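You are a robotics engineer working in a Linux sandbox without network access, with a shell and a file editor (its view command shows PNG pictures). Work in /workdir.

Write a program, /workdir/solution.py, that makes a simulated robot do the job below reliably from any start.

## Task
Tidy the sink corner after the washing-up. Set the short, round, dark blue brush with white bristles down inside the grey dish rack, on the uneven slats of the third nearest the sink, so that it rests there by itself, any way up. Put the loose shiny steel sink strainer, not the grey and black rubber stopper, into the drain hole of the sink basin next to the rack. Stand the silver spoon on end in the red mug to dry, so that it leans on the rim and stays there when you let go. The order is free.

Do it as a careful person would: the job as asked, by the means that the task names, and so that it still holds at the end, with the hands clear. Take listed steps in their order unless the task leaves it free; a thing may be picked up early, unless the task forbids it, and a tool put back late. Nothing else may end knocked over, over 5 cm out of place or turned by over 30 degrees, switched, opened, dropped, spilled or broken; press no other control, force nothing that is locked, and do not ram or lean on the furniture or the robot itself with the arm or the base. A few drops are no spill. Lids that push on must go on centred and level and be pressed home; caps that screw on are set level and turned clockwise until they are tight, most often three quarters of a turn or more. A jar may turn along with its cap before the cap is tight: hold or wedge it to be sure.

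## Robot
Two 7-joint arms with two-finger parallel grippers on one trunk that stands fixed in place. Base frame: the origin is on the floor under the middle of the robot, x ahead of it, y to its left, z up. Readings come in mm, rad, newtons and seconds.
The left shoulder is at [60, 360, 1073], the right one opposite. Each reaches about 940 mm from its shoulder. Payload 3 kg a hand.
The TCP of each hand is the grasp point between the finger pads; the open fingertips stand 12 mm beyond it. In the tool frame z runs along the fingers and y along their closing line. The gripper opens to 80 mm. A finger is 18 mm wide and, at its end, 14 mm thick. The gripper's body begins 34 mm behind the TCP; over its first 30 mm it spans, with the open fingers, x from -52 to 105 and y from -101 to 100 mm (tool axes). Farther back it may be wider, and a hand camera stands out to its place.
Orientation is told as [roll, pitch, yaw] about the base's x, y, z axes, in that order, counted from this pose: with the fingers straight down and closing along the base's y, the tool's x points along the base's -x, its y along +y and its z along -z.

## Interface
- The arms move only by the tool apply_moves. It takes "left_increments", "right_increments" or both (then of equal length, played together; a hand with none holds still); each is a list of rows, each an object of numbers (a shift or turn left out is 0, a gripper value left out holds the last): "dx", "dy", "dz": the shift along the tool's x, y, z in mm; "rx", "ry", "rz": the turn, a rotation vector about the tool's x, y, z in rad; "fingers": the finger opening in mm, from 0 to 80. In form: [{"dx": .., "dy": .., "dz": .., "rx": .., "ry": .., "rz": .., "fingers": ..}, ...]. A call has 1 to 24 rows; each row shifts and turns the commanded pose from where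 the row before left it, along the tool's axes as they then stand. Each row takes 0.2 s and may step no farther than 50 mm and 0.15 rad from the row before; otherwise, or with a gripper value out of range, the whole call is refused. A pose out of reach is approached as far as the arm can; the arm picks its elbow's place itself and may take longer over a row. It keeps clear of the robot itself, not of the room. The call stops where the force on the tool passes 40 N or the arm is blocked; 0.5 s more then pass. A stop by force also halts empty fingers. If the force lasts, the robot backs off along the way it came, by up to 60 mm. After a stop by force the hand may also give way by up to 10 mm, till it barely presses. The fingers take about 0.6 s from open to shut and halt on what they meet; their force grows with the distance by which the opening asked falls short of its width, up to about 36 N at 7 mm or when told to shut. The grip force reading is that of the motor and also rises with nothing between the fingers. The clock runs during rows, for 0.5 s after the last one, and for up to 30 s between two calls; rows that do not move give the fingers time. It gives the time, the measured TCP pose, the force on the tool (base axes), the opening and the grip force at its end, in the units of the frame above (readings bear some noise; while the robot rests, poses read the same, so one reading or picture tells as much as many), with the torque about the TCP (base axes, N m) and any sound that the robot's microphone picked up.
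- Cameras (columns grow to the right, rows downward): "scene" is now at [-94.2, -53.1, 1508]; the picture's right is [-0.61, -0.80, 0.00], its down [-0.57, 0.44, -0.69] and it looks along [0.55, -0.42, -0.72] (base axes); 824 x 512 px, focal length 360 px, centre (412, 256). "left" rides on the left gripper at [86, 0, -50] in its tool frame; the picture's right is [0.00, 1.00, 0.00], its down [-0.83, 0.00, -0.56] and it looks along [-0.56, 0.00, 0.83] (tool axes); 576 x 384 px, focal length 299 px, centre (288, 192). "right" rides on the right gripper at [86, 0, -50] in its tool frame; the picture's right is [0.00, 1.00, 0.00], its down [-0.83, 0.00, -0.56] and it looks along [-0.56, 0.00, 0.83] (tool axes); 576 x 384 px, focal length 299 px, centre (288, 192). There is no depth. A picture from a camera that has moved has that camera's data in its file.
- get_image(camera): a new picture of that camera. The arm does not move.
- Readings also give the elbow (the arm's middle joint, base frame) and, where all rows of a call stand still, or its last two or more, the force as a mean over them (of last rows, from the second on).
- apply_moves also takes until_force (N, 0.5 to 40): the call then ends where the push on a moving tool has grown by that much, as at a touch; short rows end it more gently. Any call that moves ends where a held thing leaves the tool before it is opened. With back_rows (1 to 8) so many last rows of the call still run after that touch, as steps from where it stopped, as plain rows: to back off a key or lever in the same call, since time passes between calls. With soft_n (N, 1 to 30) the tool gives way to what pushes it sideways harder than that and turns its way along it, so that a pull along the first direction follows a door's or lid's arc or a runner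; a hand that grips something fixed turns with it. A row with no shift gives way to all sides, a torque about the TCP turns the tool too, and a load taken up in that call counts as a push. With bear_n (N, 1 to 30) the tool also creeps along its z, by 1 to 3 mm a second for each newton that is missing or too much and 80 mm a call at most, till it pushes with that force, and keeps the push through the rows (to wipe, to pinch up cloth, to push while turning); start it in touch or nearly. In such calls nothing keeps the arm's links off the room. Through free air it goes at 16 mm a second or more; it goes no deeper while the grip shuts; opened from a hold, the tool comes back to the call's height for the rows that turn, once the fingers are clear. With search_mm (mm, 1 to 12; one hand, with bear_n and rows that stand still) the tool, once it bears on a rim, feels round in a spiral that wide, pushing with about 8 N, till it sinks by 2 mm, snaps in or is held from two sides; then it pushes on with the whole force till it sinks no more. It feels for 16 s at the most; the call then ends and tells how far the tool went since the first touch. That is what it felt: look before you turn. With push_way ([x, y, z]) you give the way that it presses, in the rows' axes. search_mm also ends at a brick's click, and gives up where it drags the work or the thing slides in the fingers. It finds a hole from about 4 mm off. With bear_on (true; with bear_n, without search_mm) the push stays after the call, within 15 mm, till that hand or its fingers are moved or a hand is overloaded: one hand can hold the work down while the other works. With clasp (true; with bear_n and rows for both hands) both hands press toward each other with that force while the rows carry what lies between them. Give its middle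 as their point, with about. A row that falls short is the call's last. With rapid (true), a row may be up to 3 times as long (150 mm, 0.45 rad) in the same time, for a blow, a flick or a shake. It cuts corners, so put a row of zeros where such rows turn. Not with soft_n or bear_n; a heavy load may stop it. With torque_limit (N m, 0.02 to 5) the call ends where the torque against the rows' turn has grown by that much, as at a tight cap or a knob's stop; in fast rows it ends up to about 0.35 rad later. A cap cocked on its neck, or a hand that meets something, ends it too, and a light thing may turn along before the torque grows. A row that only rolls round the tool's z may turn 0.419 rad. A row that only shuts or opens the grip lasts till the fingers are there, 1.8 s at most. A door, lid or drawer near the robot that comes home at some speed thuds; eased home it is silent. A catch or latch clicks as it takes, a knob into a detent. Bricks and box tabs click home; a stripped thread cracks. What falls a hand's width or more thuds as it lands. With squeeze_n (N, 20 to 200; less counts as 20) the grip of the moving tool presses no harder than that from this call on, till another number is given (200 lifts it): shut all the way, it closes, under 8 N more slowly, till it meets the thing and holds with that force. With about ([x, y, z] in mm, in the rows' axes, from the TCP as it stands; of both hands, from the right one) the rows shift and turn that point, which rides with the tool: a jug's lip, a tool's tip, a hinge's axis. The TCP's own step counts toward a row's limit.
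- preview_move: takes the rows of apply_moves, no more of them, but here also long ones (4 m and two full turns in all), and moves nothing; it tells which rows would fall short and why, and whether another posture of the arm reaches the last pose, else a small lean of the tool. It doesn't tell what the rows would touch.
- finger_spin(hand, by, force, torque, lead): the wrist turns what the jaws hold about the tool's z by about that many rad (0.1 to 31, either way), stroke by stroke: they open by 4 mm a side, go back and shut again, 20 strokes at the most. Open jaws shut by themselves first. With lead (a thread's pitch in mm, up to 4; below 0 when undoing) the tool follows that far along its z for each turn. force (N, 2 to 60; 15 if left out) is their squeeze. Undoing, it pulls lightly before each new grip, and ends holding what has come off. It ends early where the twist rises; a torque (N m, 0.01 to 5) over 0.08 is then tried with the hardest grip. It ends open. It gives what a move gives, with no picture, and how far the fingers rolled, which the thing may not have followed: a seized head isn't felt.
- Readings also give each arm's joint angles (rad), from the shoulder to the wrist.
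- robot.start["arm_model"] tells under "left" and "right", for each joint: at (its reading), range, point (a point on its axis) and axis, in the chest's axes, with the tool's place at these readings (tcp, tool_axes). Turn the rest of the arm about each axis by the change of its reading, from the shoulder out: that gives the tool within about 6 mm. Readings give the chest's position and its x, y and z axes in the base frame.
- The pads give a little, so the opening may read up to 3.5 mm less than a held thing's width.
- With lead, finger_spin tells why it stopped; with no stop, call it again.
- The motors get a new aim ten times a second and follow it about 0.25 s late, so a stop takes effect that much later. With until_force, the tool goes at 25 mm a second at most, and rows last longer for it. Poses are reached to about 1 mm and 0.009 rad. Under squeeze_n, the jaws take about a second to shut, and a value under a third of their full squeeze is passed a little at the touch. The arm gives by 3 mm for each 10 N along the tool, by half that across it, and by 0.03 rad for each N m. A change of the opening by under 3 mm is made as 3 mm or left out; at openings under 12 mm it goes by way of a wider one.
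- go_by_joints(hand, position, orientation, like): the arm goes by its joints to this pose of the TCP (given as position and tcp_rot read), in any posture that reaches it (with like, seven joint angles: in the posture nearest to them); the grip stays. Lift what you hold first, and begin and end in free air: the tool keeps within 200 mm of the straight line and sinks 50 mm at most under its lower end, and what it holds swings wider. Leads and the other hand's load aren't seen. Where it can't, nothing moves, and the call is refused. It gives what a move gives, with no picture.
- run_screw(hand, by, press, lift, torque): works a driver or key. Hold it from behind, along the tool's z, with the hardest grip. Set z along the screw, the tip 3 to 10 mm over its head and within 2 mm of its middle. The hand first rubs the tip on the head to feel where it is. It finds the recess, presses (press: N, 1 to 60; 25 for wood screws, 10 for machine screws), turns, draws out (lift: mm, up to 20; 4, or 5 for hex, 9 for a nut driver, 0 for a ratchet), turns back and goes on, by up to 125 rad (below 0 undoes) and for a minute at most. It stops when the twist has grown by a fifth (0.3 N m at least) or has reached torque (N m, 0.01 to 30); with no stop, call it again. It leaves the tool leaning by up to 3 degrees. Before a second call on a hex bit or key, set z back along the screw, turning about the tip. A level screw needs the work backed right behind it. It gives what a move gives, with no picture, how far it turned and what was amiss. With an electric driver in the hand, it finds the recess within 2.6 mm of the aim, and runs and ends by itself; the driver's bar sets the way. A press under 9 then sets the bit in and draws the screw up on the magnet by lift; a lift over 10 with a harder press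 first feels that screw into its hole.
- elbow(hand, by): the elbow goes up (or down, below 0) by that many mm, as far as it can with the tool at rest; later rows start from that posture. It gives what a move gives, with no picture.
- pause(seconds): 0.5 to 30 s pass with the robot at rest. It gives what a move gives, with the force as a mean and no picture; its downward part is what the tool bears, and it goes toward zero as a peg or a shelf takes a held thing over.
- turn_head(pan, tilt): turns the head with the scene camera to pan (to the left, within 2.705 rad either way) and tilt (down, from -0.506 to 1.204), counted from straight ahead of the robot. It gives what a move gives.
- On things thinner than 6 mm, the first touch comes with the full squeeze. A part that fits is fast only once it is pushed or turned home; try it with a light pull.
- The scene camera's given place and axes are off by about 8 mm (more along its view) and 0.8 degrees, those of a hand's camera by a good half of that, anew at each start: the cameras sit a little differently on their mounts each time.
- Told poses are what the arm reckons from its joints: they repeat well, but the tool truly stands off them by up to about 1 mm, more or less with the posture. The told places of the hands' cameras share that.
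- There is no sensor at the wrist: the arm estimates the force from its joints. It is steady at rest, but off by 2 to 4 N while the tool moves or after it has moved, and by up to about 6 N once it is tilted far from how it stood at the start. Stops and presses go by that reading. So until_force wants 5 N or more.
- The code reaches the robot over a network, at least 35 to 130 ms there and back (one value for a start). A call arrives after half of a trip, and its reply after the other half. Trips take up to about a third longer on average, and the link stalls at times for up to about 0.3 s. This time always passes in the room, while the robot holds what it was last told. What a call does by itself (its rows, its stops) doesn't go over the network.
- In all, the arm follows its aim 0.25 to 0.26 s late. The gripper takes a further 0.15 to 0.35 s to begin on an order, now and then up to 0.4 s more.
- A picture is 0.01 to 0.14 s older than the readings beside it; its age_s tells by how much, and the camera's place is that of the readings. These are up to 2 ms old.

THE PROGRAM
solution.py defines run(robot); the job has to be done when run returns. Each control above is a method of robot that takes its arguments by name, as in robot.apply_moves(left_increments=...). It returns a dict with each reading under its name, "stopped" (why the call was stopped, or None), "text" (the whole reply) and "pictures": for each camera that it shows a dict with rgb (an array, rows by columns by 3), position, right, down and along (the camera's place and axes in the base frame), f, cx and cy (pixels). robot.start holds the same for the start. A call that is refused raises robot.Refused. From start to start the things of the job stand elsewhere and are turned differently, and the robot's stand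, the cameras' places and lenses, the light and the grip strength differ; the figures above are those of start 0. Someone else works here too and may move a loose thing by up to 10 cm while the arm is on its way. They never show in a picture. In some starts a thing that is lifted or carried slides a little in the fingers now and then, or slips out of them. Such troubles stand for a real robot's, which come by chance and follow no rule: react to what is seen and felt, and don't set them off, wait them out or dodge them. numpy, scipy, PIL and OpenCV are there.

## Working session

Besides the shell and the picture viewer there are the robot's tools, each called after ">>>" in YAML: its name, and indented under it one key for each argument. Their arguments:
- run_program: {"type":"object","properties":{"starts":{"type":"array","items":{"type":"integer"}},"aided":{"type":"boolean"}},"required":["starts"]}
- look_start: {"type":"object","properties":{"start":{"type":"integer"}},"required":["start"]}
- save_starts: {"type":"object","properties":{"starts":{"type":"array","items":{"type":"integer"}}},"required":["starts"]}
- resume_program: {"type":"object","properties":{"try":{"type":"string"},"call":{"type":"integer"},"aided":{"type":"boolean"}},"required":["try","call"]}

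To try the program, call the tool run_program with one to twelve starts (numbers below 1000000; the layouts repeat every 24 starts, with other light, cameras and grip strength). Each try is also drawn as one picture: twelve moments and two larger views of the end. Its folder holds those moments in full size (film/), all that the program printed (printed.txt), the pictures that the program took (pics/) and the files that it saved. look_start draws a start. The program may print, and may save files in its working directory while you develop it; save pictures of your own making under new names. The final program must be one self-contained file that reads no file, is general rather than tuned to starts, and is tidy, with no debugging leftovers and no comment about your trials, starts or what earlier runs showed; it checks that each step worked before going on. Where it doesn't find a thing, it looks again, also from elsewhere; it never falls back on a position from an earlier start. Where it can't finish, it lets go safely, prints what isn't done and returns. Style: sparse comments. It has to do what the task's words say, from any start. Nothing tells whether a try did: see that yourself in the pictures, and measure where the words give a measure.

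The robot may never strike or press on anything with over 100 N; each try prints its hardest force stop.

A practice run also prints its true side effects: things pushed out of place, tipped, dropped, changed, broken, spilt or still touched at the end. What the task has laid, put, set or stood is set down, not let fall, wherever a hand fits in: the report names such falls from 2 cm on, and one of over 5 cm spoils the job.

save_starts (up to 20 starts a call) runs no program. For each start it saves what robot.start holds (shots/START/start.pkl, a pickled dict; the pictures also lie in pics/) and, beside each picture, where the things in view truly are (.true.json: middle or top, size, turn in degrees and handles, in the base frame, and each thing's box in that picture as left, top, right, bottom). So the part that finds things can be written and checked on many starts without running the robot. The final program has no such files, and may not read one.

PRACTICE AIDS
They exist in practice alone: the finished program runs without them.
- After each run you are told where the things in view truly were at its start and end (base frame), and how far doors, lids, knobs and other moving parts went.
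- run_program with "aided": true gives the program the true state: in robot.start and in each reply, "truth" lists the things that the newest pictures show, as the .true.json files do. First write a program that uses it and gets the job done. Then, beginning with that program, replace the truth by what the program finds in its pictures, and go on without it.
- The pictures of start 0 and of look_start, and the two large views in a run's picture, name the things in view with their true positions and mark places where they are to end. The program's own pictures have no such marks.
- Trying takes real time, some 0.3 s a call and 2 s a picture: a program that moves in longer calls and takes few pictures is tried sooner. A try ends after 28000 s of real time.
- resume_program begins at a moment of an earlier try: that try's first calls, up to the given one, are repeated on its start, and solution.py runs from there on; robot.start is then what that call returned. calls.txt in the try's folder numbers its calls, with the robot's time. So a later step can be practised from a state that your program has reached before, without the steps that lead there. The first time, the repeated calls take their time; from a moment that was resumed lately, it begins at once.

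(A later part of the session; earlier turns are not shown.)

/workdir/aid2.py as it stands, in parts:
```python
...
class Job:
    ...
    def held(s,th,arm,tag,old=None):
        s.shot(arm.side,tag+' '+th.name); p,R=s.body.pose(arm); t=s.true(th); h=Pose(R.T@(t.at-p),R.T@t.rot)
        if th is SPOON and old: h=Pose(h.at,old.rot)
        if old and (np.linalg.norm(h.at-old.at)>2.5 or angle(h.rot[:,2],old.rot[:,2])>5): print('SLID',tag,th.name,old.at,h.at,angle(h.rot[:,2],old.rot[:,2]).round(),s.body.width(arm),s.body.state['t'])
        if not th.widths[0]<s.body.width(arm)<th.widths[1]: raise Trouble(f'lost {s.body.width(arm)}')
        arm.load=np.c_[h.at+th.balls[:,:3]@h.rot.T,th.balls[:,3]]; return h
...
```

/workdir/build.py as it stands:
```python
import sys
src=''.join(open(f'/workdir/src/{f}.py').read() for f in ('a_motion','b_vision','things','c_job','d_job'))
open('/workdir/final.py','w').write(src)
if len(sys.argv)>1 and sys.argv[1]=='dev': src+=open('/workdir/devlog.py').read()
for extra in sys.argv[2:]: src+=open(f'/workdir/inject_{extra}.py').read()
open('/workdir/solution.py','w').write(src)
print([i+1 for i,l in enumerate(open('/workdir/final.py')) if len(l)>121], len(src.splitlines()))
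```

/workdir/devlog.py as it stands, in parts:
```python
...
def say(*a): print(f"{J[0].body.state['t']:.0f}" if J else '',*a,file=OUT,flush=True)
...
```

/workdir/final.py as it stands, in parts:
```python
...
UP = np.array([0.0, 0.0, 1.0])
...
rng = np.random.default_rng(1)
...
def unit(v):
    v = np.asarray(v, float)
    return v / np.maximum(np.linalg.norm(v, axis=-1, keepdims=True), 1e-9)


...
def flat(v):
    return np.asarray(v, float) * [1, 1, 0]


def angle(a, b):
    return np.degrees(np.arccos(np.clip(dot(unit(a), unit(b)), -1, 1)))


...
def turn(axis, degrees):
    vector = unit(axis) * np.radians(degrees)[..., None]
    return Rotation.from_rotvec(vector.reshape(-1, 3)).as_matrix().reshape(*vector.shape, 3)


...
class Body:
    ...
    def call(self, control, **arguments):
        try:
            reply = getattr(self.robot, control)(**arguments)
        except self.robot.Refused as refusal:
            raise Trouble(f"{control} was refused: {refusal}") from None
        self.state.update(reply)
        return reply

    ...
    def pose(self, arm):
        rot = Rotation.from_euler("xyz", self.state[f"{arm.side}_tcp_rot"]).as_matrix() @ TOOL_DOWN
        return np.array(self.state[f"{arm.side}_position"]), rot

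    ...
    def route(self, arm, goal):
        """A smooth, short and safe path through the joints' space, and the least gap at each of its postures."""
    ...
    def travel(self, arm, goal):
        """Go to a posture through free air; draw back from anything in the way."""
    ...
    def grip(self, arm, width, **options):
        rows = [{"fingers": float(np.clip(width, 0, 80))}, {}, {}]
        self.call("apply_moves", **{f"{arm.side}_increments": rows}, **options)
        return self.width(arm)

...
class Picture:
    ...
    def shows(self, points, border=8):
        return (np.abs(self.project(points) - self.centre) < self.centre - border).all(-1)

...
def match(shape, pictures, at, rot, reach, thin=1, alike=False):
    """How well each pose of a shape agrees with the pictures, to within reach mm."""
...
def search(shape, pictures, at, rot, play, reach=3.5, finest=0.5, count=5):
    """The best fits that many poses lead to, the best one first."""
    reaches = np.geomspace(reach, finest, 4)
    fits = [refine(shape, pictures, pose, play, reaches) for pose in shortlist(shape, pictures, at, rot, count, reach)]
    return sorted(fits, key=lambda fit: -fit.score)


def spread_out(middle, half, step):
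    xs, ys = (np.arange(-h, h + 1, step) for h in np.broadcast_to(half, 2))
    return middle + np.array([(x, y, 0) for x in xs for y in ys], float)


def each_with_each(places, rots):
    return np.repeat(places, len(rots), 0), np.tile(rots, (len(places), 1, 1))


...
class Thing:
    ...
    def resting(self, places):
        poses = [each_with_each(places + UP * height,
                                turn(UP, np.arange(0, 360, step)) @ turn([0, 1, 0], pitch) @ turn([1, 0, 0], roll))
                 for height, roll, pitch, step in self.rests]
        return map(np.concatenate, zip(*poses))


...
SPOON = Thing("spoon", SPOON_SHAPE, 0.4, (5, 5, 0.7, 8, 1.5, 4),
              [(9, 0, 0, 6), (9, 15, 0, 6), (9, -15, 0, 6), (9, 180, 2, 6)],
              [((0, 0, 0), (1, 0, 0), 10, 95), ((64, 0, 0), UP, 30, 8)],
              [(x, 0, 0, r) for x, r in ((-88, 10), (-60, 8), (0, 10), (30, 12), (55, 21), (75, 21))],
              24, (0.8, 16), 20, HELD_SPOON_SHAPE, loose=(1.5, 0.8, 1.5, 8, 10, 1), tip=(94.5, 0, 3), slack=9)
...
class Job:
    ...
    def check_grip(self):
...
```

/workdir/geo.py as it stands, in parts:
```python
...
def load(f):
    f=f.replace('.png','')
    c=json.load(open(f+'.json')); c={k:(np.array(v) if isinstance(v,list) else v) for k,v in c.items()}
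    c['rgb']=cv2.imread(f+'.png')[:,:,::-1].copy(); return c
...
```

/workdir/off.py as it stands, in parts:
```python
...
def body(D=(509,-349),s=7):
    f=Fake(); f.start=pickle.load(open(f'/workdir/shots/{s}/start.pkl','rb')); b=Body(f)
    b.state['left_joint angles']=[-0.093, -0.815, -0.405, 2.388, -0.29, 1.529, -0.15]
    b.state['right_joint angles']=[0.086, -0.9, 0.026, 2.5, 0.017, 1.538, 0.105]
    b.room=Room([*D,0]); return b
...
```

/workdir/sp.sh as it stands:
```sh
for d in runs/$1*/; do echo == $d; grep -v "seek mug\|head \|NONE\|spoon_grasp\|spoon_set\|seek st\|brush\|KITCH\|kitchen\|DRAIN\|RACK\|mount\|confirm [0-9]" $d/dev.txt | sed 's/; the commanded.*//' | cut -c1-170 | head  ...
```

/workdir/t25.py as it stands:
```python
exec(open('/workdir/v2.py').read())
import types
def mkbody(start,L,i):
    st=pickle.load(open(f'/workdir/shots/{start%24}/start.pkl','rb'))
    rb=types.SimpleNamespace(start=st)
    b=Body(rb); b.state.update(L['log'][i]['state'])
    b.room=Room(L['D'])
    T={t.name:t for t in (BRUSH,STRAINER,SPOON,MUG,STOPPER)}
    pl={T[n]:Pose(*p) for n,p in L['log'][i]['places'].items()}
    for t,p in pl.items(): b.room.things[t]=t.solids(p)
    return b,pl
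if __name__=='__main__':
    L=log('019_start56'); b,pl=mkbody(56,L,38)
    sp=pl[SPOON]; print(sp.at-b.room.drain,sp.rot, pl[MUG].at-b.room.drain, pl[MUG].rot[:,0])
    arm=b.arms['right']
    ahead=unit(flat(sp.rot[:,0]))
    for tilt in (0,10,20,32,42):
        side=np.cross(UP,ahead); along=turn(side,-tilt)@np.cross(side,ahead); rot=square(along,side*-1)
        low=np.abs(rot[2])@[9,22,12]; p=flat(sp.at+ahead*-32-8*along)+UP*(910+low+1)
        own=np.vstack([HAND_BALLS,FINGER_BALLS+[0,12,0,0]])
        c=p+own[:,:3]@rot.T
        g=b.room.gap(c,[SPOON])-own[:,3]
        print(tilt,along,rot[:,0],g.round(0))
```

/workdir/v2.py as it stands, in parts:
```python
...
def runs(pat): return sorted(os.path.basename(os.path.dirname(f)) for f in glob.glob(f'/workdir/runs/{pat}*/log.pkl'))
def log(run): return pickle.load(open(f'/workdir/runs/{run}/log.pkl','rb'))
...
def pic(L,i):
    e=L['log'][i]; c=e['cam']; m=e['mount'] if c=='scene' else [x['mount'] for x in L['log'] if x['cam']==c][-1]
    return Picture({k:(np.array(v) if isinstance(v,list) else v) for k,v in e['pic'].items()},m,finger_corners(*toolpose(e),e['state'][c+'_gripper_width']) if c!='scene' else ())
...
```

>>> resume_program:
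  try: "036_start123"
  call: 353
  aided: true

```text
start 123: the program crashed; ended at 721 s after 78 calls; force stops 0; side effects: none; picture: runs/040_start123/film.png
truly, at the start (base frame, mm): palm brush middle [767.0, -551.0, 958.0], turned -6.0 degrees; dish rack top [619.0, -236.0, 941.0], turned -90.0 degrees; basket strainer middle [771.0, -645.0, 951.0], turned -89.0 degrees; basket drain hole top [509.0, -599.0, 728.0], turned -90.0 degrees; spoon middle [337.0, -28.0, 919.0], turned -174.0 degrees; pull-down spray head middle [586.0, -619.0, 1147.0], slid to -0.0 (shut 0.0, open 75.0); tap spout middle [691.0, -721.0, 1252.0], turned to -45.1 degrees (shut -45.0, open 48.0); dish rack middle [639.0, -135.0, 979.0], turned -90.0 degrees; tea towel middle [431.0, 175.0, 913.0], its own corners [[305.0, 265.0, 911.0], [303.0, 259.0, 913.0], [313.0, 260.0, 914.0], [314.0, 263.0, 916.0]], 26% lying open; mug middle [249.0, -244.0, 957.0], turned 84.0 degrees; brush soap button middle [772.0, -504.0, 957.0], slid to -0.0 (shut 0.0, open 6.0); disposer stopper middle [742.0, -426.0, 930.0], turned -90.0 degrees; rack cutlery cup middle [812.0, -258.0, 969.0], turned -90.0 degrees
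truly, at the end (base frame, mm): palm brush middle [767.0, -551.0, 958.0], turned -6.0 degrees; dish rack top [619.0, -236.0, 941.0], turned -90.0 degrees; basket strainer middle [771.0, -645.0, 951.0], turned -89.0 degrees; basket drain hole top [509.0, -599.0, 728.0], turned -90.0 degrees; spoon middle [330.0, -70.0, 919.0], turned 84.0 degrees; tea towel middle [431.0, 175.0, 913.0], its own corners [[305.0, 265.0, 911.0], [303.0, 259.0, 913.0], [313.0, 260.0, 914.0], [314.0, 263.0, 916.0]], 26% lying open; mug middle [249.0, -244.0, 957.0], turned 84.0 degrees; pull-down spray head middle [586.0, -619.0, 1147.0], slid to -0.0 (shut 0.0, open 75.0); dish rack middle [639.0, -135.0, 979.0], turned -90.0 degrees; tap spout middle [691.0, -721.0, 1252.0], turned to -45.1 degrees (shut -45.0, open 48.0)
truly, parts that move: pull-down spray head slides from 0 (shut) to 75 (open) mm: -0 at the start, -0 to -0 on the way, -0 at the end; tap spout turns from -45 (shut) to 48 (open) degrees: -45.1 at the start, -45.1 to -45.1 on the way, -45.1 at the end; brush soap button slides from 0 (shut) to 6 (open) mm: -0 at the start, -0 to -0 on the way, -0 at the end; tap lever turns from 0 (shut) to 42 (open) degrees: -0 at the start, -0 to -0 on the way, -0 at the end; tap heat knob turns from 0 (shut) to 90 (open) degrees: -0 at the start, -0 to -0 on the way, -0 at the end; spray button slides from 0 (shut) to 2 (open) mm: -0 at the start, -0 to -0 on the way, -0 at the end; pan cupboard door turns from 0 (shut) to 108 (open) degrees: 0 at the start, 0 to 0 on the way, 0 at the end
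Traceback (most recent call last):
  File "solution.py", line 1812, in run
    try: _run(robot)
         ~~~~^^^^^^^
  File "solution.py", line 1715, in run
    if not job.load and job.attempt(step):
                        ~~~~~~~~~~~^^^^^^
  File "solution.py", line 1696, in attempt
    if step():
       ~~~~^^
  File "solution.py", line 1622, in spoon
    if cost > 15 + 10 * self.slides and self.slide(spoon, cost):
                                        ~~~~~~~~~~^^^^^^^^^^^^^
  File "solution.py", line 1755, in g
    after(r,time.process_time()-t,*a,**k); return r
    ~~~~~^^^^^^^^^^^^^^^^^^^^^^^^^^^^^^^^
  File "solution.py", line 1798, in <lambda>
    wrap(Job,'slide',lambda r,t,s,spoon,c:say('  SLID' if r else '  no slide',round(c),s.places[SPOON].at-s.room.drain,err(SPOON,s.places[SPOON])))
                                                                              ~~~~~^^^
OverflowError: cannot convert float infinity to integer
```

```bash
cd /workdir && sh sp.sh 039; sh sp.sh 040
```

```text
== runs/039_start116/
531 seek spoon [3, 4, 5] [-98. 584. 918.] tilt 15.0 0.42 err [-1.1  2.7 -1.1] 1d 5.1s
590 seek spoon [15, 16] [-102.  575.  918.] tilt 1.0 0.35 err [ 1.5  0.9 -1. ] 4d 2.2s
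599 seek spoon [15, 16, 17, 18] [-104.  575.  918.] tilt 9.0 0.44 err [-0.4  1.1 -0.9] 2d 3.8s
615   spoon_slide r [-39.5  -8.7 -35.9   0.2  23.    0.3] gap 16.9 cost 1.8
615   spoon_slide l [ -6.6 -29.6 -50.2   0.6  21.6  10.2] gap 9.9 cost 1.5
640   move {'until_force': 6} [0.2 0.1 6.4] [-0.9, -1.0, 0.7] stopped in row 13 (left hand): the force on the tool changed by as muc
645   move {'bear_n': 6} [-0.1 -0.2  0. ] [-0.5, 1.0, 5.6] None
647 end
== runs/040_start123/
608 seek spoon [3, 4, 5] [-144.  374.  918.] tilt 12.0 0.49 err [-0.9  1.1 -1.1] 1d 4.8s
666 seek spoon [12, 13] [-139.  381.  918.] tilt 16.0 0.58 err [-0.6  1.  -0.7] 1d 1.7s
675   spoon_slide r [ -15.5  155.   -28.8   -0.2 -127.8   -0.8] gap 10.7 cost 3.2
675   spoon_slide l [-12.  154.2 -27.9   0.1   2.7   6.2] gap 10.5 cost 3.1
715   move {'until_force': 6} [0.3 0.4 8.5] [-3.4, 0.9, 1.9] stopped in row 12 (left hand): the force on the tool changed by as muc
719   move {'bear_n': 6} [-0.1 -1.3 -0.1] [-1.3, -0.4, 2.5] None
721 end
```

```bash
cd /workdir && sed -i "s/'  no slide',round(c)/'  no slide',np.round(c)/" devlog.py && cat > inject_fall.py <<'E'
Job.brush=lambda s:True; Job.strainer=lambda s:True
_put=Job.put; DROPS=[3]
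def put(s,planner,settle,moved=lambda:False):
    if DROPS[0]==0: return _put(s,planner,settle,moved)
    DROPS[0]-=1; s.slides=0
    g=np.random.default_rng(int(abs(s.body.pose(s.arm)[0].sum())*100))
    plan=planner(s.body,s.arm,s.load.held)
    if plan is None: return
    path=s.body.route(s.arm,plan.q)[0]; k=g.integers(5,32)
    s.body.travel(s.arm,path[k]); s.check_grip(); p,R=s.body.pose(s.arm)
    say('DROP',k,p+R@s.load.held.at-s.room.drain)
    s.body.grip(s.arm,30); s.body.call('pause',seconds=1.0); s.body.state[s.arm.side+'_gripper_width']=0
    s.check_grip()
Job.put=put
E
python build.py dev fall
```

```text
[] 1828
```

>>> run_program:
  starts: [128,129,130,131,133,135]
  aided: true

```text
start 128: the program ran to its end; ended at 549 s after 303 calls; force stops 0; side effects: none; picture: runs/041_start128/film.png
truly, at the start (base frame, mm): palm brush middle [767.0, -501.0, 958.0], turned -6.0 degrees; dish rack top [619.0, -186.0, 941.0], turned -90.0 degrees; basket strainer middle [771.0, -595.0, 951.0], turned -89.0 degrees; basket drain hole top [509.0, -549.0, 728.0], turned -90.0 degrees; spoon middle [328.0, -80.0, 919.0], turned 21.0 degrees; pull-down spray head middle [586.0, -569.0, 1147.0], slid to -0.0 (shut 0.0, open 75.0); dish rack middle [639.0, -85.0, 979.0], turned -90.0 degrees; tap spout middle [691.0, -671.0, 1252.0], turned to -45.1 degrees (shut -45.0, open 48.0); mug middle [310.0, -247.0, 957.0], turned 102.0 degrees; tea towel middle [431.0, 225.0, 913.0], its own corners [[305.0, 315.0, 911.0], [303.0, 309.0, 913.0], [313.0, 310.0, 914.0], [314.0, 313.0, 916.0]], 26% lying open; rack cutlery cup middle [812.0, -208.0, 969.0], turned -90.0 degrees
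truly, at the end (base frame, mm): palm brush middle [767.0, -501.0, 958.0], turned -6.0 degrees; dish rack top [619.0, -186.0, 941.0], turned -90.0 degrees; basket strainer middle [771.0, -595.0, 951.0], turned -89.0 degrees; basket drain hole top [509.0, -549.0, 728.0], turned -90.0 degrees; spoon middle [331.0, -285.0, 992.0], turned 128.0 degrees; red mug top [314.0, -264.0, 917.0], turned 102.0 degrees; pull-down spray head middle [586.0, -569.0, 1147.0], slid to -0.0 (shut 0.0, open 75.0); tap spout middle [691.0, -671.0, 1252.0], turned to -45.1 degrees (shut -45.0, open 48.0); mug middle [310.0, -247.0, 957.0], turned 102.0 degrees
truly, parts that move: pull-down spray head slides from 0 (shut) to 75 (open) mm: -0 at the start, -0 to -0 on the way, -0 at the end; tap spout turns from -45 (shut) to 48 (open) degrees: -45.1 at the start, -45.1 to -45.1 on the way, -45.1 at the end; brush soap button slides from 0 (shut) to 6 (open) mm: -0 at the start, -0 to -0 on the way, -0 at the end; tap lever turns from 0 (shut) to 42 (open) degrees: -0 at the start, -0 to -0 on the way, -0 at the end; tap heat knob turns from 0 (shut) to 90 (open) degrees: -0 at the start, -0 to -0 on the way, -0 at the end; left sink cupboard door turns from 0 (shut) to 108 (open) degrees: 0 at the start, 0 to 0 on the way, 0 at the end; spray button slides from 0 (shut) to 2 (open) mm: -0 at the start, -0 to -0 on the way, -0 at the end; pan cupboard door turns from 0 (shut) to 108 (open) degrees: 0 at the start, 0 to 0 on the way, 0 at the end
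spoon: the spoon is not where it was
spoon: stopped (left hand): the held thing left the tool; the commanded pose is now the measured one
spoon: the spoon has slipped out of the fingers
spoon: the spoon has slipped out of the fingers
spoon: the spoon has slipped out of the fingers
spoon: the spoon has slipped out of the fingers
Done.

start 129: the program ran to its end; ended at 605 s after 331 calls; force stops 0; side effects: none; picture: runs/041_start129/film.png
truly, at the start (base frame, mm): palm brush middle [817.0, -351.0, 958.0], turned -6.0 degrees; dish rack top [669.0, -36.0, 941.0], turned -90.0 degrees; basket strainer middle [821.0, -445.0, 951.0], turned -89.0 degrees; basket drain hole top [559.0, -399.0, 728.0], turned -90.0 degrees; spoon middle [340.0, 171.0, 919.0], turned -6.0 degrees; mug middle [320.0, -49.0, 957.0], turned -144.0 degrees; dish rack middle [689.0, 65.0, 979.0], turned -90.0 degrees; brush soap button middle [822.0, -304.0, 957.0], slid to -0.0 (shut 0.0, open 6.0); disposer stopper middle [792.0, -226.0, 930.0], turned -90.0 degrees; tea towel middle [481.0, 375.0, 913.0], its own corners [[355.0, 465.0, 911.0], [353.0, 459.0, 913.0], [363.0, 460.0, 914.0], [364.0, 463.0, 916.0]], 26% lying open
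truly, at the end (base frame, mm): palm brush middle [817.0, -351.0, 958.0], turned -6.0 degrees; dish rack top [669.0, -36.0, 941.0], turned -90.0 degrees; basket strainer middle [821.0, -445.0, 951.0], turned -89.0 degrees; basket drain hole top [559.0, -399.0, 728.0], turned -90.0 degrees; spoon middle [359.0, -46.0, 993.0], turned 164.0 degrees; pull-down spray head middle [636.0, -419.0, 1147.0], slid to -0.0 (shut 0.0, open 75.0); tea towel middle [481.0, 375.0, 913.0], its own corners [[355.0, 465.0, 911.0], [353.0, 459.0, 913.0], [363.0, 460.0, 914.0], [364.0, 463.0, 916.0]], 26% lying open
truly, parts that move: brush soap button slides from 0 (shut) to 6 (open) mm: -0 at the start, -0 to -0 on the way, -0 at the end; pull-down spray head slides from 0 (shut) to 75 (open) mm: -0 at the start, -0 to -0 on the way, -0 at the end; tap spout turns from -45 (shut) to 48 (open) degrees: -45.1 at the start, -45.1 to -45.1 on the way, -45.1 at the end; tap lever turns from 0 (shut) to 42 (open) degrees: -0 at the start, -0 to -0 on the way, -0 at the end; tap heat knob turns from 0 (shut) to 90 (open) degrees: -0 at the start, -0 to -0 on the way, -0 at the end; pan cupboard door turns from 0 (shut) to 108 (open) degrees: 0 at the start, 0 to 0 on the way, 0 at the end
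spoon: the spoon is not where it was
spoon: the spoon has slipped out of the fingers
spoon: the spoon has slipped out of the fingers
spoon: the spoon has slipped out of the fingers
Done.

start 130: the program ran to its end; ended at 557 s after 297 calls; force stops 0; side effects: none; picture: runs/041_start130/film.png
truly, at the start (base frame, mm): palm brush middle [767.0, -502.0, 958.0], turned -6.0 degrees; dish rack top [619.0, -186.0, 941.0], turned -90.0 degrees; basket strainer middle [771.0, -595.0, 951.0], turned -89.0 degrees; basket drain hole top [508.0, -549.0, 728.0], turned -90.0 degrees; spoon middle [298.0, -34.0, 919.0], turned 161.0 degrees; red mug top [336.0, -241.0, 917.0], turned 65.0 degrees; pull-down spray head middle [586.0, -569.0, 1147.0], slid to -0.0 (shut 0.0, open 75.0); dish rack middle [639.0, -86.0, 979.0], turned -90.0 degrees; mug middle [344.0, -225.0, 957.0], turned 65.0 degrees; tap spout middle [691.0, -671.0, 1252.0], turned to -45.1 degrees (shut -45.0, open 48.0); tea towel middle [431.0, 225.0, 913.0], its own corners [[305.0, 315.0, 911.0], [303.0, 309.0, 913.0], [313.0, 310.0, 914.0], [314.0, 313.0, 916.0]], 26% lying open
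truly, at the end (base frame, mm): palm brush middle [767.0, -502.0, 958.0], turned -6.0 degrees; dish rack top [619.0, -186.0, 941.0], turned -90.0 degrees; basket strainer middle [771.0, -595.0, 951.0], turned -89.0 degrees; basket drain hole top [508.0, -549.0, 728.0], turned -90.0 degrees; spoon middle [346.0, -266.0, 993.0], turned 115.0 degrees; pull-down spray head middle [586.0, -569.0, 1147.0], slid to -0.0 (shut 0.0, open 75.0); tap spout middle [691.0, -671.0, 1252.0], turned to -45.1 degrees (shut -45.0, open 48.0); mug middle [344.0, -225.0, 957.0], turned 65.0 degrees
truly, parts that move: pull-down spray head slides from 0 (shut) to 75 (open) mm: -0 at the start, -0 to -0 on the way, -0 at the end; tap spout turns from -45 (shut) to 48 (open) degrees: -45.1 at the start, -45.1 to -45.1 on the way, -45.1 at the end; brush soap button slides from 0 (shut) to 6 (open) mm: -0 at the start, -0 to -0 on the way, -0 at the end; tap lever turns from 0 (shut) to 42 (open) degrees: -0 at the start, -0 to -0 on the way, -0 at the end; tap heat knob turns from 0 (shut) to 90 (open) degrees: -0 at the start, -0 to -0 on the way, -0 at the end; spray button slides from 0 (shut) to 2 (open) mm: -0 at the start, -0 to -0 on the way, -0 at the end; pan cupboard door turns from 0 (shut) to 108 (open) degrees: 0 at the start, 0 to 0 on the way, 0 at the end
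spoon: the spoon has slipped out of the fingers
spoon: the spoon has slipped out of the fingers
spoon: the spoon is not where it was
spoon: the spoon has slipped out of the fingers
spoon: stopped (right hand): the held thing left the tool; the commanded pose is now the measured one
spoon: the spoon has slipped out of the fingers
Done.

start 131: the program ran to its end; ended at 541 s after 290 calls; force stops 0; side effects: none; picture: runs/041_start131/film.png
truly, at the start (base frame, mm): palm brush middle [767.0, -401.0, 958.0], turned -6.0 degrees; dish rack top [619.0, -86.0, 941.0], turned -90.0 degrees; basket strainer middle [771.0, -495.0, 951.0], turned -89.0 degrees; basket drain hole top [509.0, -449.0, 728.0], turned -90.0 degrees; spoon middle [292.0, 139.0, 919.0], turned 154.0 degrees; pull-down spray head middle [586.0, -469.0, 1147.0], slid to -0.0 (shut 0.0, open 75.0); spray button middle [590.0, -485.0, 1134.0], slid to -0.0 (shut 0.0, open 2.0); tap spout middle [691.0, -571.0, 1252.0], turned to -45.1 degrees (shut -45.0, open 48.0); dish rack middle [639.0, 15.0, 979.0], turned -90.0 degrees; rack cutlery cup middle [812.0, -108.0, 969.0], turned -90.0 degrees; tap lever middle [699.0, -721.0, 990.0], turned to -0.0 degrees (shut 0.0, open 42.0); mug middle [269.0, -151.0, 957.0], turned 126.0 degrees; disposer stopper middle [742.0, -276.0, 930.0], turned -90.0 degrees; tap heat knob middle [752.0, -716.0, 991.0], turned to -0.0 degrees (shut 0.0, open 90.0); ribbed drip mat middle [731.0, -652.0, 923.0], turned -90.0 degrees; brush soap button middle [772.0, -354.0, 957.0], slid to -0.0 (shut 0.0, open 6.0)
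truly, at the end (base frame, mm): palm brush middle [767.0, -401.0, 958.0], turned -6.0 degrees; dish rack top [619.0, -86.0, 941.0], turned -90.0 degrees; basket strainer middle [771.0, -495.0, 951.0], turned -89.0 degrees; basket drain hole top [509.0, -449.0, 728.0], turned -90.0 degrees; spoon middle [301.0, -182.0, 993.0], turned 142.0 degrees; pull-down spray head middle [586.0, -469.0, 1147.0], slid to -0.0 (shut 0.0, open 75.0); tap spout middle [691.0, -571.0, 1252.0], turned to -45.1 degrees (shut -45.0, open 48.0); tea towel middle [431.0, 325.0, 913.0], its own corners [[305.0, 415.0, 911.0], [303.0, 409.0, 913.0], [313.0, 410.0, 914.0], [314.0, 413.0, 916.0]], 26% lying open
truly, parts that move: pull-down spray head slides from 0 (shut) to 75 (open) mm: -0 at the start, -0 to -0 on the way, -0 at the end; spray button slides from 0 (shut) to 2 (open) mm: -0 at the start, -0 to -0 on the way, -0 at the end; tap spout turns from -45 (shut) to 48 (open) degrees: -45.1 at the start, -45.1 to -45.1 on the way, -45.1 at the end; tap lever turns from 0 (shut) to 42 (open) degrees: -0 at the start, -0 to -0 on the way, -0 at the end; tap heat knob turns from 0 (shut) to 90 (open) degrees: -0 at the start, -0 to -0 on the way, -0 at the end; brush soap button slides from 0 (shut) to 6 (open) mm: -0 at the start, -0 to -0 on the way, -0 at the end; pan cupboard door turns from 0 (shut) to 108 (open) degrees: 0 at the start, 0 to 0 on the way, 0 at the end
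spoon: the spoon has slipped out of the fingers
spoon: the spoon has slipped out of the fingers
spoon: the spoon has slipped out of the fingers
Done.

start 133: the program ran to its end; ended at 472 s after 259 calls; force stops 0; side effects: none; picture: runs/041_start133/film.png
truly, at the start (base frame, mm): palm brush middle [767.0, -552.0, 958.0], turned -6.0 degrees; dish rack top [619.0, -236.0, 941.0], turned -90.0 degrees; basket strainer middle [771.0, -645.0, 951.0], turned -89.0 degrees; basket drain hole top [508.0, -599.0, 728.0], turned -90.0 degrees; spoon middle [301.0, -6.0, 919.0], turned 38.0 degrees; pull-down spray head middle [586.0, -619.0, 1147.0], slid to -0.0 (shut 0.0, open 75.0); dish rack middle [639.0, -136.0, 979.0], turned -90.0 degrees; tea towel middle [431.0, 175.0, 913.0], its own corners [[305.0, 265.0, 911.0], [303.0, 259.0, 913.0], [313.0, 260.0, 914.0], [314.0, 263.0, 916.0]], 26% lying open; mug middle [293.0, -266.0, 957.0], turned -66.0 degrees; rack cutlery cup middle [812.0, -258.0, 969.0], turned -90.0 degrees; brush soap button middle [772.0, -504.0, 957.0], slid to -0.0 (shut 0.0, open 6.0); disposer stopper middle [742.0, -426.0, 930.0], turned -90.0 degrees
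truly, at the end (base frame, mm): palm brush middle [767.0, -552.0, 958.0], turned -6.0 degrees; dish rack top [619.0, -236.0, 941.0], turned -90.0 degrees; basket strainer middle [771.0, -645.0, 951.0], turned -89.0 degrees; basket drain hole top [508.0, -599.0, 728.0], turned -90.0 degrees; spoon middle [312.0, -258.0, 992.0], turned 161.0 degrees; pull-down spray head middle [586.0, -619.0, 1147.0], slid to -0.0 (shut 0.0, open 75.0); tap spout middle [691.0, -721.0, 1252.0], turned to -45.1 degrees (shut -45.0, open 48.0); mug middle [293.0, -266.0, 957.0], turned -66.0 degrees
truly, parts that move: pull-down spray head slides from 0 (shut) to 75 (open) mm: -0 at the start, -0 to -0 on the way, -0 at the end; brush soap button slides from 0 (shut) to 6 (open) mm: -0 at the start, -0 to -0 on the way, -0 at the end; tap spout turns from -45 (shut) to 48 (open) degrees: -45.1 at the start, -45.1 to -45.1 on the way, -45.1 at the end; tap lever turns from 0 (shut) to 42 (open) degrees: -0 at the start, -0 to -0 on the way, -0 at the end; tap heat knob turns from 0 (shut) to 90 (open) degrees: -0 at the start, -0 to -0 on the way, -0 at the end; pan cupboard door turns from 0 (shut) to 108 (open) degrees: 0 at the start, 0 to 0 on the way, 0 at the end
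spoon: the spoon is not where it was
spoon: the spoon has slipped out of the fingers
spoon: the spoon has slipped out of the fingers
spoon: the spoon has slipped out of the fingers
Done.

start 135: the program ran to its end; ended at 613 s after 327 calls; force stops 0; side effects: none; picture: runs/041_start135/film.png
truly, at the start (base frame, mm): palm brush middle [767.0, -502.0, 958.0], turned -6.0 degrees; dish rack top [619.0, -186.0, 941.0], turned -90.0 degrees; basket strainer middle [771.0, -595.0, 951.0], turned -89.0 degrees; basket drain hole top [508.0, -549.0, 728.0], turned -90.0 degrees; spoon middle [336.0, 30.0, 919.0], turned 159.0 degrees; pull-down spray head middle [586.0, -569.0, 1147.0], slid to -0.0 (shut 0.0, open 75.0); tap spout middle [691.0, -671.0, 1252.0], turned to -45.1 degrees (shut -45.0, open 48.0); dish rack middle [639.0, -86.0, 979.0], turned -90.0 degrees; brush soap button middle [772.0, -454.0, 957.0], slid to -0.0 (shut 0.0, open 6.0); disposer stopper middle [742.0, -376.0, 930.0], turned -90.0 degrees; mug middle [260.0, -110.0, 957.0], turned 170.0 degrees; rack cutlery cup middle [812.0, -208.0, 969.0], turned -90.0 degrees; tea towel middle [431.0, 225.0, 913.0], its own corners [[305.0, 315.0, 911.0], [303.0, 309.0, 913.0], [313.0, 310.0, 914.0], [314.0, 313.0, 916.0]], 26% lying open
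truly, at the end (base frame, mm): palm brush middle [767.0, -502.0, 958.0], turned -6.0 degrees; dish rack top [620.0, -185.0, 941.0], turned -90.0 degrees; basket strainer middle [771.0, -595.0, 951.0], turned -89.0 degrees; basket drain hole top [508.0, -549.0, 728.0], turned -90.0 degrees; spoon middle [301.0, -127.0, 993.0], turned 153.0 degrees; pull-down spray head middle [586.0, -569.0, 1147.0], slid to -0.0 (shut 0.0, open 75.0); tap spout middle [691.0, -671.0, 1252.0], turned to -45.1 degrees (shut -45.0, open 48.0)
truly, parts that move: pull-down spray head slides from 0 (shut) to 75 (open) mm: -0 at the start, -0 to -0 on the way, -0 at the end; tap spout turns from -45 (shut) to 48 (open) degrees: -45.1 at the start, -45.1 to -45.1 on the way, -45.1 at the end; brush soap button slides from 0 (shut) to 6 (open) mm: -0 at the start, -0 to -0 on the way, -0 at the end; tap lever turns from 0 (shut) to 42 (open) degrees: -0 at the start, -0 to -0 on the way, -0 at the end; tap heat knob turns from 0 (shut) to 90 (open) degrees: -0 at the start, -0 to -0 on the way, -0 at the end; left sink cupboard door turns from 0 (shut) to 108 (open) degrees: 0 at the start, 0 to 0 on the way, 0 at the end; pan cupboard door turns from 0 (shut) to 108 (open) degrees: 0 at the start, 0 to 0 on the way, 0 at the end
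spoon: the spoon has slipped out of the fingers
spoon: the spoon is not where it was
spoon: the spoon has slipped out of the fingers
spoon: the spoon has slipped out of the fingers
spoon: the spoon is not where it was
Done.
```

```bash
cd /workdir && sh sp.sh 041 70 | grep -v " load \|spoon_slide\|move {"
```

```text
== runs/041_start128/
24 seek spoon [3, 4, 5] [-173.  465.  918.] tilt 3.0 0.57 err [-0.8  0.6 -0.6] 2d 5.1s
77 seek spoon [12, 13] [-181.  469.  919.] tilt 1.0 0.6 err [-0.4  1.   0. ] 2d 2.2s
108 TROUBLE confirm the spoon is not where it was w 23.7
119 seek spoon [19, 20] [-183.  415.  919.] tilt 16.0 0.62 err [-0.6  0.7 -0.5] 0d 2.4s
167   SLID 46.0 [-181.5  511.9  918. ] err [-0.8  1.  -1. ] 2d
176 seek spoon [26, 27] [-181.  512.  919.] tilt 14.0 0.7 err [-0.7  1.3 -0. ] 1d 1.9s
231 DEVIATES [0.97, 0.06, 0.1, 2.15, -0.34, 0.89, -0.32] [0.01, -0.01, 0.02, 0.03, -0.01, 0.06, -0.2]
231 stopped go_by_joints stopped (left hand): the held thing left the tool
232 TROUBLE check_grip the spoon has slipped out of the fingers w 24.0
240 seek spoon [37, 38] [-165.  461.  920.] tilt 161.0 0.45 err [2.  1.3 0.9] 4d 2.3s
288   ROUTE [ 3.6 44.6] 4.0 2.0s
288   ROUTE [ 3.6 32.4] 4.0 1.9s
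297 DROP 12 [-171.8  445.5  988. ]
301 TROUBLE check_grip the spoon has slipped out of the fingers w 24.0
309 seek spoon [45, 46] [-189.  449.  919.] tilt 6.0 0.56 err [-0.3  0.6 -0.3] 1d 2.1s
361 DROP 5 [-164.2  482.4  976.2]
366 TROUBLE check_grip the spoon has slipped out of the fingers w 23.7
372 seek spoon [53, 54] [-171.  479.  919.] tilt 17.0 0.41 err [-2.2  0.7  0. ] 4d 2.6s
379 seek spoon [53, 54, 55, 56] [-168.  479.  920.] tilt 18.0 0.49 err [0.4 1.  0.7] 2d 4.3s
430 stopped apply_moves stopped in row 3 (left hand): the held thing left the tool
430 TROUBLE move stopped in row 3 (left hand): the held thing left the tool
432 TROUBLE check_grip the spoon has slipped out of the fingers w 24.0
440 seek spoon [62, 63] [-167.  472.  918.] tilt 1.0 0.54 err [ 0.1  1.4 -0.6] 2d 2.5s
514   lowered -1.5 w 9.0
532 seek spoon [76, 77] [-179.  265.  992.] tilt 55.0 0.43 err [-1.   1.8 -0.1] 1d 2.2s
541 seek spoon [76, 77, 78, 79] [-179.  265.  992.] tilt 55.0 0.44 err [-1.2  2.  -0.1] 1d 4.1s
549 end
== runs/041_start129/
27 seek spoon [3, 4, 5, 6] [-201.  572.  919.] tilt 2.0 0.58 err [ 1.2 -1.7  0.1] 3d 6.6s
81 seek spoon [13, 14] [-218.  569.  918.] tilt 0.0 0.61 err [ 1.3 -1.4 -1. ] 2d 1.8s
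113 TROUBLE confirm the spoon is not where it was w 24.1
118 seek spoon [20, 21] [-173.  528.  920.] tilt 5.0 0.56 err [-1.1  2.4  0.5] 3d 2.4s
128 seek spoon [20, 21, 22, 23] [-171.  524.  918.] tilt 16.0 0.6 err [ 1.5 -1.8 -1. ] 0d 4.5s
170   ROUTE [13.2 42.5] 13.0 2.1s
170   ROUTE [13.2 35.5] 13.0 2.2s
180 DROP 12 [-137.4  426.   994.7]
185 TROUBLE check_grip the spoon has slipped out of the fingers w 24.1
192 seek spoon [30, 31] [-127.  444.  918.] tilt 1.0 0.59 err [ 0.1 -1.2 -1.1] 2d 3.0s
260   SLID inf [-156.9  501.2  917.3] err [ 1.2  0.2 -1.7] 4d
269 seek spoon [40, 41] [-157.  500.  920.] tilt 1.0 0.63 err [ 0.6 -0.6  1.2] 4d 2.3s
327 DROP 27 [-130.9  295.3 1012.7]
332 TROUBLE check_grip the spoon has slipped out of the fingers w 24.4
343 seek spoon [48, 49] [-116.  330.  919.] tilt 1.0 0.5 err [ 0.7 -1.  -0.4] 2d 1.7s
391   SLID inf [-173.1  445.6  918.5] err [-1.  -0.5 -0.5] 4d
399 seek spoon [55, 56] [-170.  444.  918.] tilt 2.0 0.58 err [ 1.7 -1.7 -0.6] 2d 2.4s
441   ROUTE [ 0.9 42.6] 1.0 1.6s
441   ROUTE [ 0.9 37.9] 1.0 2.1s
449 DROP 8 [-121.8  437.1  993.6]
453 TROUBLE check_grip the spoon has slipped out of the fingers w 23.7
455   ROUTE [13.5 62.6] 13.0 0.4s
462 seek spoon [63, 64] [-114.  449.  918.] tilt 15.0 0.55 err [ 0.8 -1.6 -1.3] 1d 2.9s
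513   SLID inf [-197.6  526.6  917.2] err [ 2.5  0.6 -1.8] 2d
518 seek spoon [70, 71] [-198.  525.  919.] tilt 4.0 0.56 err [ 1.6 -1.2  0.1] 3d 2.2s
585   lowered -3.1 w 9.6
599 seek spoon [84, 85] [-200.  353.  992.] tilt 55.0 0.46 err [ 0.4 -0.5 -1.2] 1d 2.0s
605 end
== runs/041_start130/
20 seek spoon [3, 4, 5] [-203.  535.  919.] tilt 0.0 0.68 err [-1.   0.1 -0.4] 2d 5.2s
78 seek spoon [12, 13] [-205.  513.  918.] tilt 6.0 0.51 err [ 5.1 -1.5 -1.4] 3d 1.9s
127 DROP 10 [-132.9  518.4 1015.9]
132 TROUBLE check_grip the spoon has slipped out of the fingers w 23.7
142 seek spoon [20, 21] [-139.  543.  918.] tilt 1.0 0.68 err [-0.9  0.8 -0.9] 2d 2.3s
188   SLID inf [-203.8  561.8  917.5] err [-2.8  0.8 -1.5] 3d
196 seek spoon [27, 28] [-202.  561.  918.] tilt 1.0 0.66 err [-0.8  0.1 -0.7] 2d 2.3s
250 DROP 14 [-129.2  527.  1007.9]
255 TROUBLE check_grip the spoon has slipped out of the fingers w 24.4
262 seek spoon [35, 36] [-128.  565.  919.] tilt 158.0 0.55 err [ 0.5 -2.1 -0.1] 3d 2.2s
298 TROUBLE confirm the spoon is not where it was w 0.0
307 seek spoon [42, 43] [-130.  567.  919.] tilt 1.0 0.64 err [-1.3  0.2  0.2] 3d 2.7s
352   SLID inf [-165.   559.8  918.4] err [-0.   0.8 -0.6] 4d
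360 seek spoon [49, 50] [-166.  559.  919.] tilt 3.0 0.65 err [-1.3  0.2 -0.2] 3d 2.6s
409 DROP 6 [-161.5  579.4  995.9]
414 TROUBLE check_grip the spoon has slipped out of the fingers w 23.5
420 seek spoon [57, 58] [-172.  596.  919.] tilt 15.0 0.53 err [-0.1 -0.7  0.2] 2d 2.4s
464 stopped go_by_joints stopped (right hand): the held thing left the tool
466 TROUBLE check_grip the spoon has slipped out of the fingers w 23.9
473 seek spoon [65, 66] [-159.  597.  919.] tilt 176.0 0.48 err [-1.3 -1.4 -1.2] 1d 2.4s
534   lowered -2.1 w 9.9
553 seek spoon [77, 78] [-163.  283.  993.] tilt 54.0 0.53 err [-1.2  1.1 -0.1] 1d 1.7s
557 end
== runs/041_start131/
22 seek spoon [3, 4, 5] [-221.  598.  918.] tilt 1.0 0.59 err [-1.   0.2 -0.6] 3d 5.2s
70 seek spoon [12, 13] [-218.  588.  918.] tilt 1.0 0.6 err [-1.6  0.4 -1. ] 2d 1.4s
130 DROP 17 [-131.9  477.5 1008.3]
135 TROUBLE check_grip the spoon has slipped out of the fingers w 23.6
143 seek spoon [23, 24] [-124.  454.  919.] tilt 0.0 0.51 err [-0.5 -0.1  0.2] 2d 2.5s
195   SLID inf [-191.   480.5  918.7] err [ 1.6  0.1 -0.3] 3d
203 seek spoon [30, 31] [-192.  482.  919.] tilt 2.0 0.62 err [0.5 1.6 0. ] 2d 2.9s
254 DROP 7 [-166.6  450.4  985.5]
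259 TROUBLE check_grip the spoon has slipped out of the fingers w 23.6
265 seek spoon [38, 39] [-166.  439.  919.] tilt 18.0 0.56 err [-0.8  0.2 -0. ] 2d 2.2s
311   SLID 22.0 [-191.2  480.7  918.3] err [-1.6  0.4 -0.7] 1d
318 seek spoon [45, 46] [-190.  481.  918.] tilt 15.0 0.54 err [-0.7  0.2 -0.7] 1d 1.9s
370 DROP 29 [-150.1  329.8 1036.4]
375 TROUBLE check_grip the spoon has slipped out of the fingers w 23.9
384 seek spoon [53, 54] [-207.  303.  991.] tilt 127.0 0.37 err [-74.3  34.7  72.3] 124d 1.9s
392 seek spoon [53, 54, 55, 56] [-133.  269.  920.] tilt 17.0 0.42 err [-0.4  0.7  0.8] 1d 3.3s
401 seek spoon [55, 56, 57, 58] [-132.  269.  919.] tilt 13.0 0.4 err [0.2 1.  0.2] 0d 4.1s
454   SLID 20.0 [-177.7  484.7  920.3] err [-3.2  8.3  1.3] 5d
460 seek spoon [64, 65] [-175.  477.  918.] tilt 1.0 0.64 err [-0.6  0.8 -0.8] 2d 1.5s
515   lowered -1.2 w 9.5
532 seek spoon [76, 77] [-210.  268.  991.] tilt 55.0 0.49 err [-2.1  1.7 -1.8] 3d 2.3s
541 end
== runs/041_start133/
28 seek spoon [3, 4, 5, 6] [-197.  584.  918.] tilt 4.0 0.62 err [ 0.8  0.5 -0.6] 2d 8.4s
78 seek spoon [13, 14] [-206.  594.  919.] tilt 4.0 0.62 err [0.6 0.8 0.2] 2d 1.4s
118 TROUBLE confirm the spoon is not where it was w 23.9
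124 seek spoon [23, 24] [-149.  584.  919.] tilt 11.0 0.46 err [-0.1  1.7 -0.4] 1d 2.5s
169   ROUTE [ 2.8 42.6] 3.0 2.9s
169   ROUTE [ 2.8 32.8] 3.0 2.1s
178 DROP 15 [-151.   537.   990.4]
183 TROUBLE check_grip the spoon has slipped out of the fingers w 25.1
190 seek spoon [31, 32] [-157.  521.  918.] tilt 2.0 0.49 err [-0.5  1.3 -0.7] 3d 2.0s
240   ROUTE [11.1 42.7] 11.0 1.5s
240   ROUTE [11.1 33.4] 11.0 2.2s
247 DROP 15 [-130.2  513.1  991. ]
252 TROUBLE check_grip the spoon has slipped out of the fingers w 25.3
254   ROUTE [13.4 68.4] 13.0 0.6s
262 seek spoon [39, 40] [-122.  494.  919.] tilt 15.0 0.47 err [ 0.7 -1.7  0.3] 2d 2.6s
313   SLID inf [-187.2  551.6  918.6] err [-6.2 -1.5 -0.4] 6d
321 seek spoon [46, 47] [-181.  554.  919.] tilt 5.0 0.62 err [ 0.4  0.9 -0.2] 3d 2.7s
366   ROUTE [12.8 42.4] 13.0 1.9s
366   ROUTE [12.8 33.1] 13.0 2.7s
374 DROP 6 [-180.8  523.8  983. ]
378 TROUBLE check_grip the spoon has slipped out of the fingers w 24.6
385 seek spoon [54, 55] [-179.  514.  919.] tilt 14.0 0.48 err [ 1.2 -1.7  0.2] 2d 2.7s
431   ROUTE [ 8.5 42.5] 8.0 2.2s
449   lowered 1.5 w 8.7
466 seek spoon [66, 67] [-198.  341.  993.] tilt 54.0 0.56 err [-1.6  0.5  0.8] 2d 1.8s
472 end
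== runs/041_start135/
23 seek spoon [3, 4, 5] [-176.  579.  919.] tilt 4.0 0.59 err [-0.7 -0.  -0.5] 3d 5.3s
76 seek spoon [12, 13] [-173.  578.  918.] tilt 2.0 0.57 err [-1.3 -0.1 -1.1] 2d 1.8s
116   ROUTE [13.4 43. ] 13.0 1.4s
116   ROUTE [13.4 31.1] 13.0 2.6s
127 DROP 17 [-126.1  543.1 1004.2]
132 TROUBLE check_grip the spoon has slipped out of the fingers w 25.2
134   ROUTE [10.1 60.4] 10.0 0.4s
140 seek spoon [20, 21] [-107.  567.  919.] tilt 16.0 0.45 err [-0.5 -0.6 -0.4] 1d 3.1s
205   SLID inf [-215.7  588.9  918.4] err [-1.2 -0.8 -0.6] 1d
212 seek spoon [30, 31] [-210.  603.  919.] tilt 11.0 0.46 err [ 4.8 13.5 -0.1] 1d 3.1s
246 TROUBLE confirm the spoon is not where it was w 25.0
253 seek spoon [37, 38] [-215.  589.  919.] tilt 13.0 0.56 err [-0.4 -0.2 -0.5] 1d 2.3s
307 DROP 22 [-163.4  519.9 1020.1]
312 TROUBLE check_grip the spoon has slipped out of the fingers w 25.2
320 seek spoon [45, 46] [-224.  538.  920.] tilt 15.0 0.49 err [ 0.1 -0.4  0.6] 1d 2.9s
331 seek spoon [45, 46, 47, 48] [-225.  543.  919.] tilt 4.0 0.39 err [-0.5  4.6 -0.1] 1d 4.1s
384 DROP 16 [-123.6  443.7 1006.2]
389 TROUBLE check_grip the spoon has slipped out of the fingers w 25.0
397 seek spoon [55, 56] [-107.  463.  919.] tilt 143.0 0.5 err [ 1.6 -2.1  0. ] 5d 2.2s
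440 TROUBLE confirm the spoon is not where it was w 0.0
448 seek spoon [61, 62] [-108.  464.  918.] tilt 15.0 0.52 err [ 0.4 -0.9 -1. ] 1d 2.3s
504   SLID inf [-165.4  501.8  917.5] err [ 0.1 -0.8 -1.5] 0d
506   ROUTE [13.9 46. ] 14.0 0.4s
512 seek spoon [68, 69] [-166.  503.  919.] tilt 14.0 0.54 err [-0.8  0.1 -0.4] 1d 1.9s
580   lowered -2.9 w 9.4
596 seek spoon [80, 81] [-208.  419.  989.] tilt 67.0 0.43 err [-1.6 -1.7 -3.7] 5d 1.7s
606 seek spoon [80, 81, 82, 83] [-208.  422.  991.] tilt 54.0 0.48 err [-1.7  1.3 -1.7] 1d 3.9s
613 end
```

```bash
cd /workdir && cat > t59.py <<'E'
exec(open('t25.py').read().split("if __name__")[0])
import re
def around(fit,z):
    yaw=np.degrees(np.arctan2(fit.rot[1,0],fit.rot[0,0]))
    rots=np.concatenate([turn(UP,yaw+np.array([-2.,0,2]))@turn([0,1,0],p)@turn([1,0,0],r) for h,r,p,s in SPOON.rests])
    return each_with_each(spread_out(flat(fit.at)+UP*z,14,2),rots)
R=[]
rr=runs(sys.argv[1])
for r in rr:
    L=log(r)
    for l in open(f'runs/{r}/dev.txt'):
        m=re.match(r'\d+ seek spoon \[(\d+), (\d+)\]',l)
        if not m: continue
        ii=[int(v) for v in m.groups()]; e=L['log'][ii[1]]
        if 'spoon' not in e['known'] or 'inspect' not in e['tag']: continue
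        t=e['known']['spoon']; C=np.array(t['centre'])
        if C[2]>930: continue
        x=unit(C-t['handles'][0]); P=[pic(L,i) for i in ii]
        if not all(p.shows(C) for p in P): continue
        places=spread_out(flat(C)+UP*910+np.r_[rng.uniform(-3,3,2),0],60,6)
        a=search(SPOON.shape,P,*SPOON.resting(places),SPOON.play)[0]
        t0=time.time()
        b=max([a]+search(SPOON.shape,P,*around(a,919),np.multiply(SPOON.play,.5),1.5,count=8),key=lambda f:f.score)
        row=[(f.score,np.linalg.norm((f.at-C)[:2]),angle(f.rot[:,2],UP)) for f in (a,b)]
        R.append(row)
        if row[0][2]>90 or row[1][2]>90 or max(row[0][1],row[1][1])>3.5: print(r,ii,np.round(row,2).tolist(),round(time.time()-t0,1),flush=True)
R=np.array(R); np.set_printoptions(precision=2); print(len(R),R.mean(0),(R[:,:,2]>90).mean(0),(R[:,:,0]<.44).mean(0),np.percentile(R[:,:,1],[50,90,100],axis=0))
E
export OMP_NUM_THREADS=1 OPENBLAS_NUM_THREADS=1; (python t59.py 041 > /tmp/o0.txt 2>&1 &) ; python t59.py '03[46]' > /tmp/o1.txt 2>&1; cat /tmp/o0.txt /tmp/o1.txt
```

```text
041_start128 [37, 38] [[0.47, 5.11, 151.69], [0.47, 5.11, 151.69]] 0.3
041_start130 [35, 36] [[0.56, 2.27, 157.69], [0.6, 0.84, 0.25]] 0.2
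041_start130 [65, 66] [[0.48, 1.9, 175.8], [0.48, 1.78, 176.08]] 0.3
041_start135 [30, 31] [[0.46, 14.16, 11.24], [0.49, 2.11, 13.46]] 0.3
44 [[ 0.56  1.69 18.66]
 [ 0.56  1.32 14.93]] [0.07 0.05] [0.05 0.02] [[ 1.22  1.16]
 [ 2.24  1.98]
 [14.16  5.11]]
034_start123 [69, 70] [[0.47, 1.58, 173.69], [0.47, 1.58, 173.69]] 0.3
034_start123 [76, 77] [[0.45, 2.88, 171.91], [0.46, 1.31, 172.67]] 0.4
034_start123 [86, 87] [[0.51, 1.09, 175.98], [0.51, 1.09, 175.98]] 0.3
034_start123 [93, 94] [[0.42, 1.88, 168.34], [0.44, 1.89, 177.23]] 0.3
034_start123 [102, 103] [[0.49, 5.43, 160.14], [0.49, 5.43, 160.14]] 0.2
036_start113 [33, 34] [[0.55, 3.61, 13.03], [0.68, 0.46, 14.67]] 0.3
036_start113 [40, 41] [[0.43, 3.92, 37.65], [0.55, 0.49, 14.82]] 0.4
036_start115 [43, 44] [[0.46, 4.48, 46.57], [0.46, 4.48, 46.57]] 0.3
036_start116 [27, 28] [[0.38, 2.46, 169.25], [0.38, 2.19, 3.62]] 0.3
036_start116 [44, 45] [[0.35, 3.9, 5.36], [0.42, 1.79, 3.62]] 0.4
036_start116 [51, 52] [[0.41, 2.53, 170.58], [0.45, 0.95, 14.43]] 0.3
036_start123 [34, 35] [[0.45, 3.29, 165.35], [0.52, 0.74, 15.17]] 0.4
65 [[ 0.52  1.46 29.79]
 [ 0.53  1.17 22.7 ]] [0.12 0.08] [0.18 0.12] [[1.14 0.98]
 [2.85 1.85]
 [5.43 5.43]]
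```

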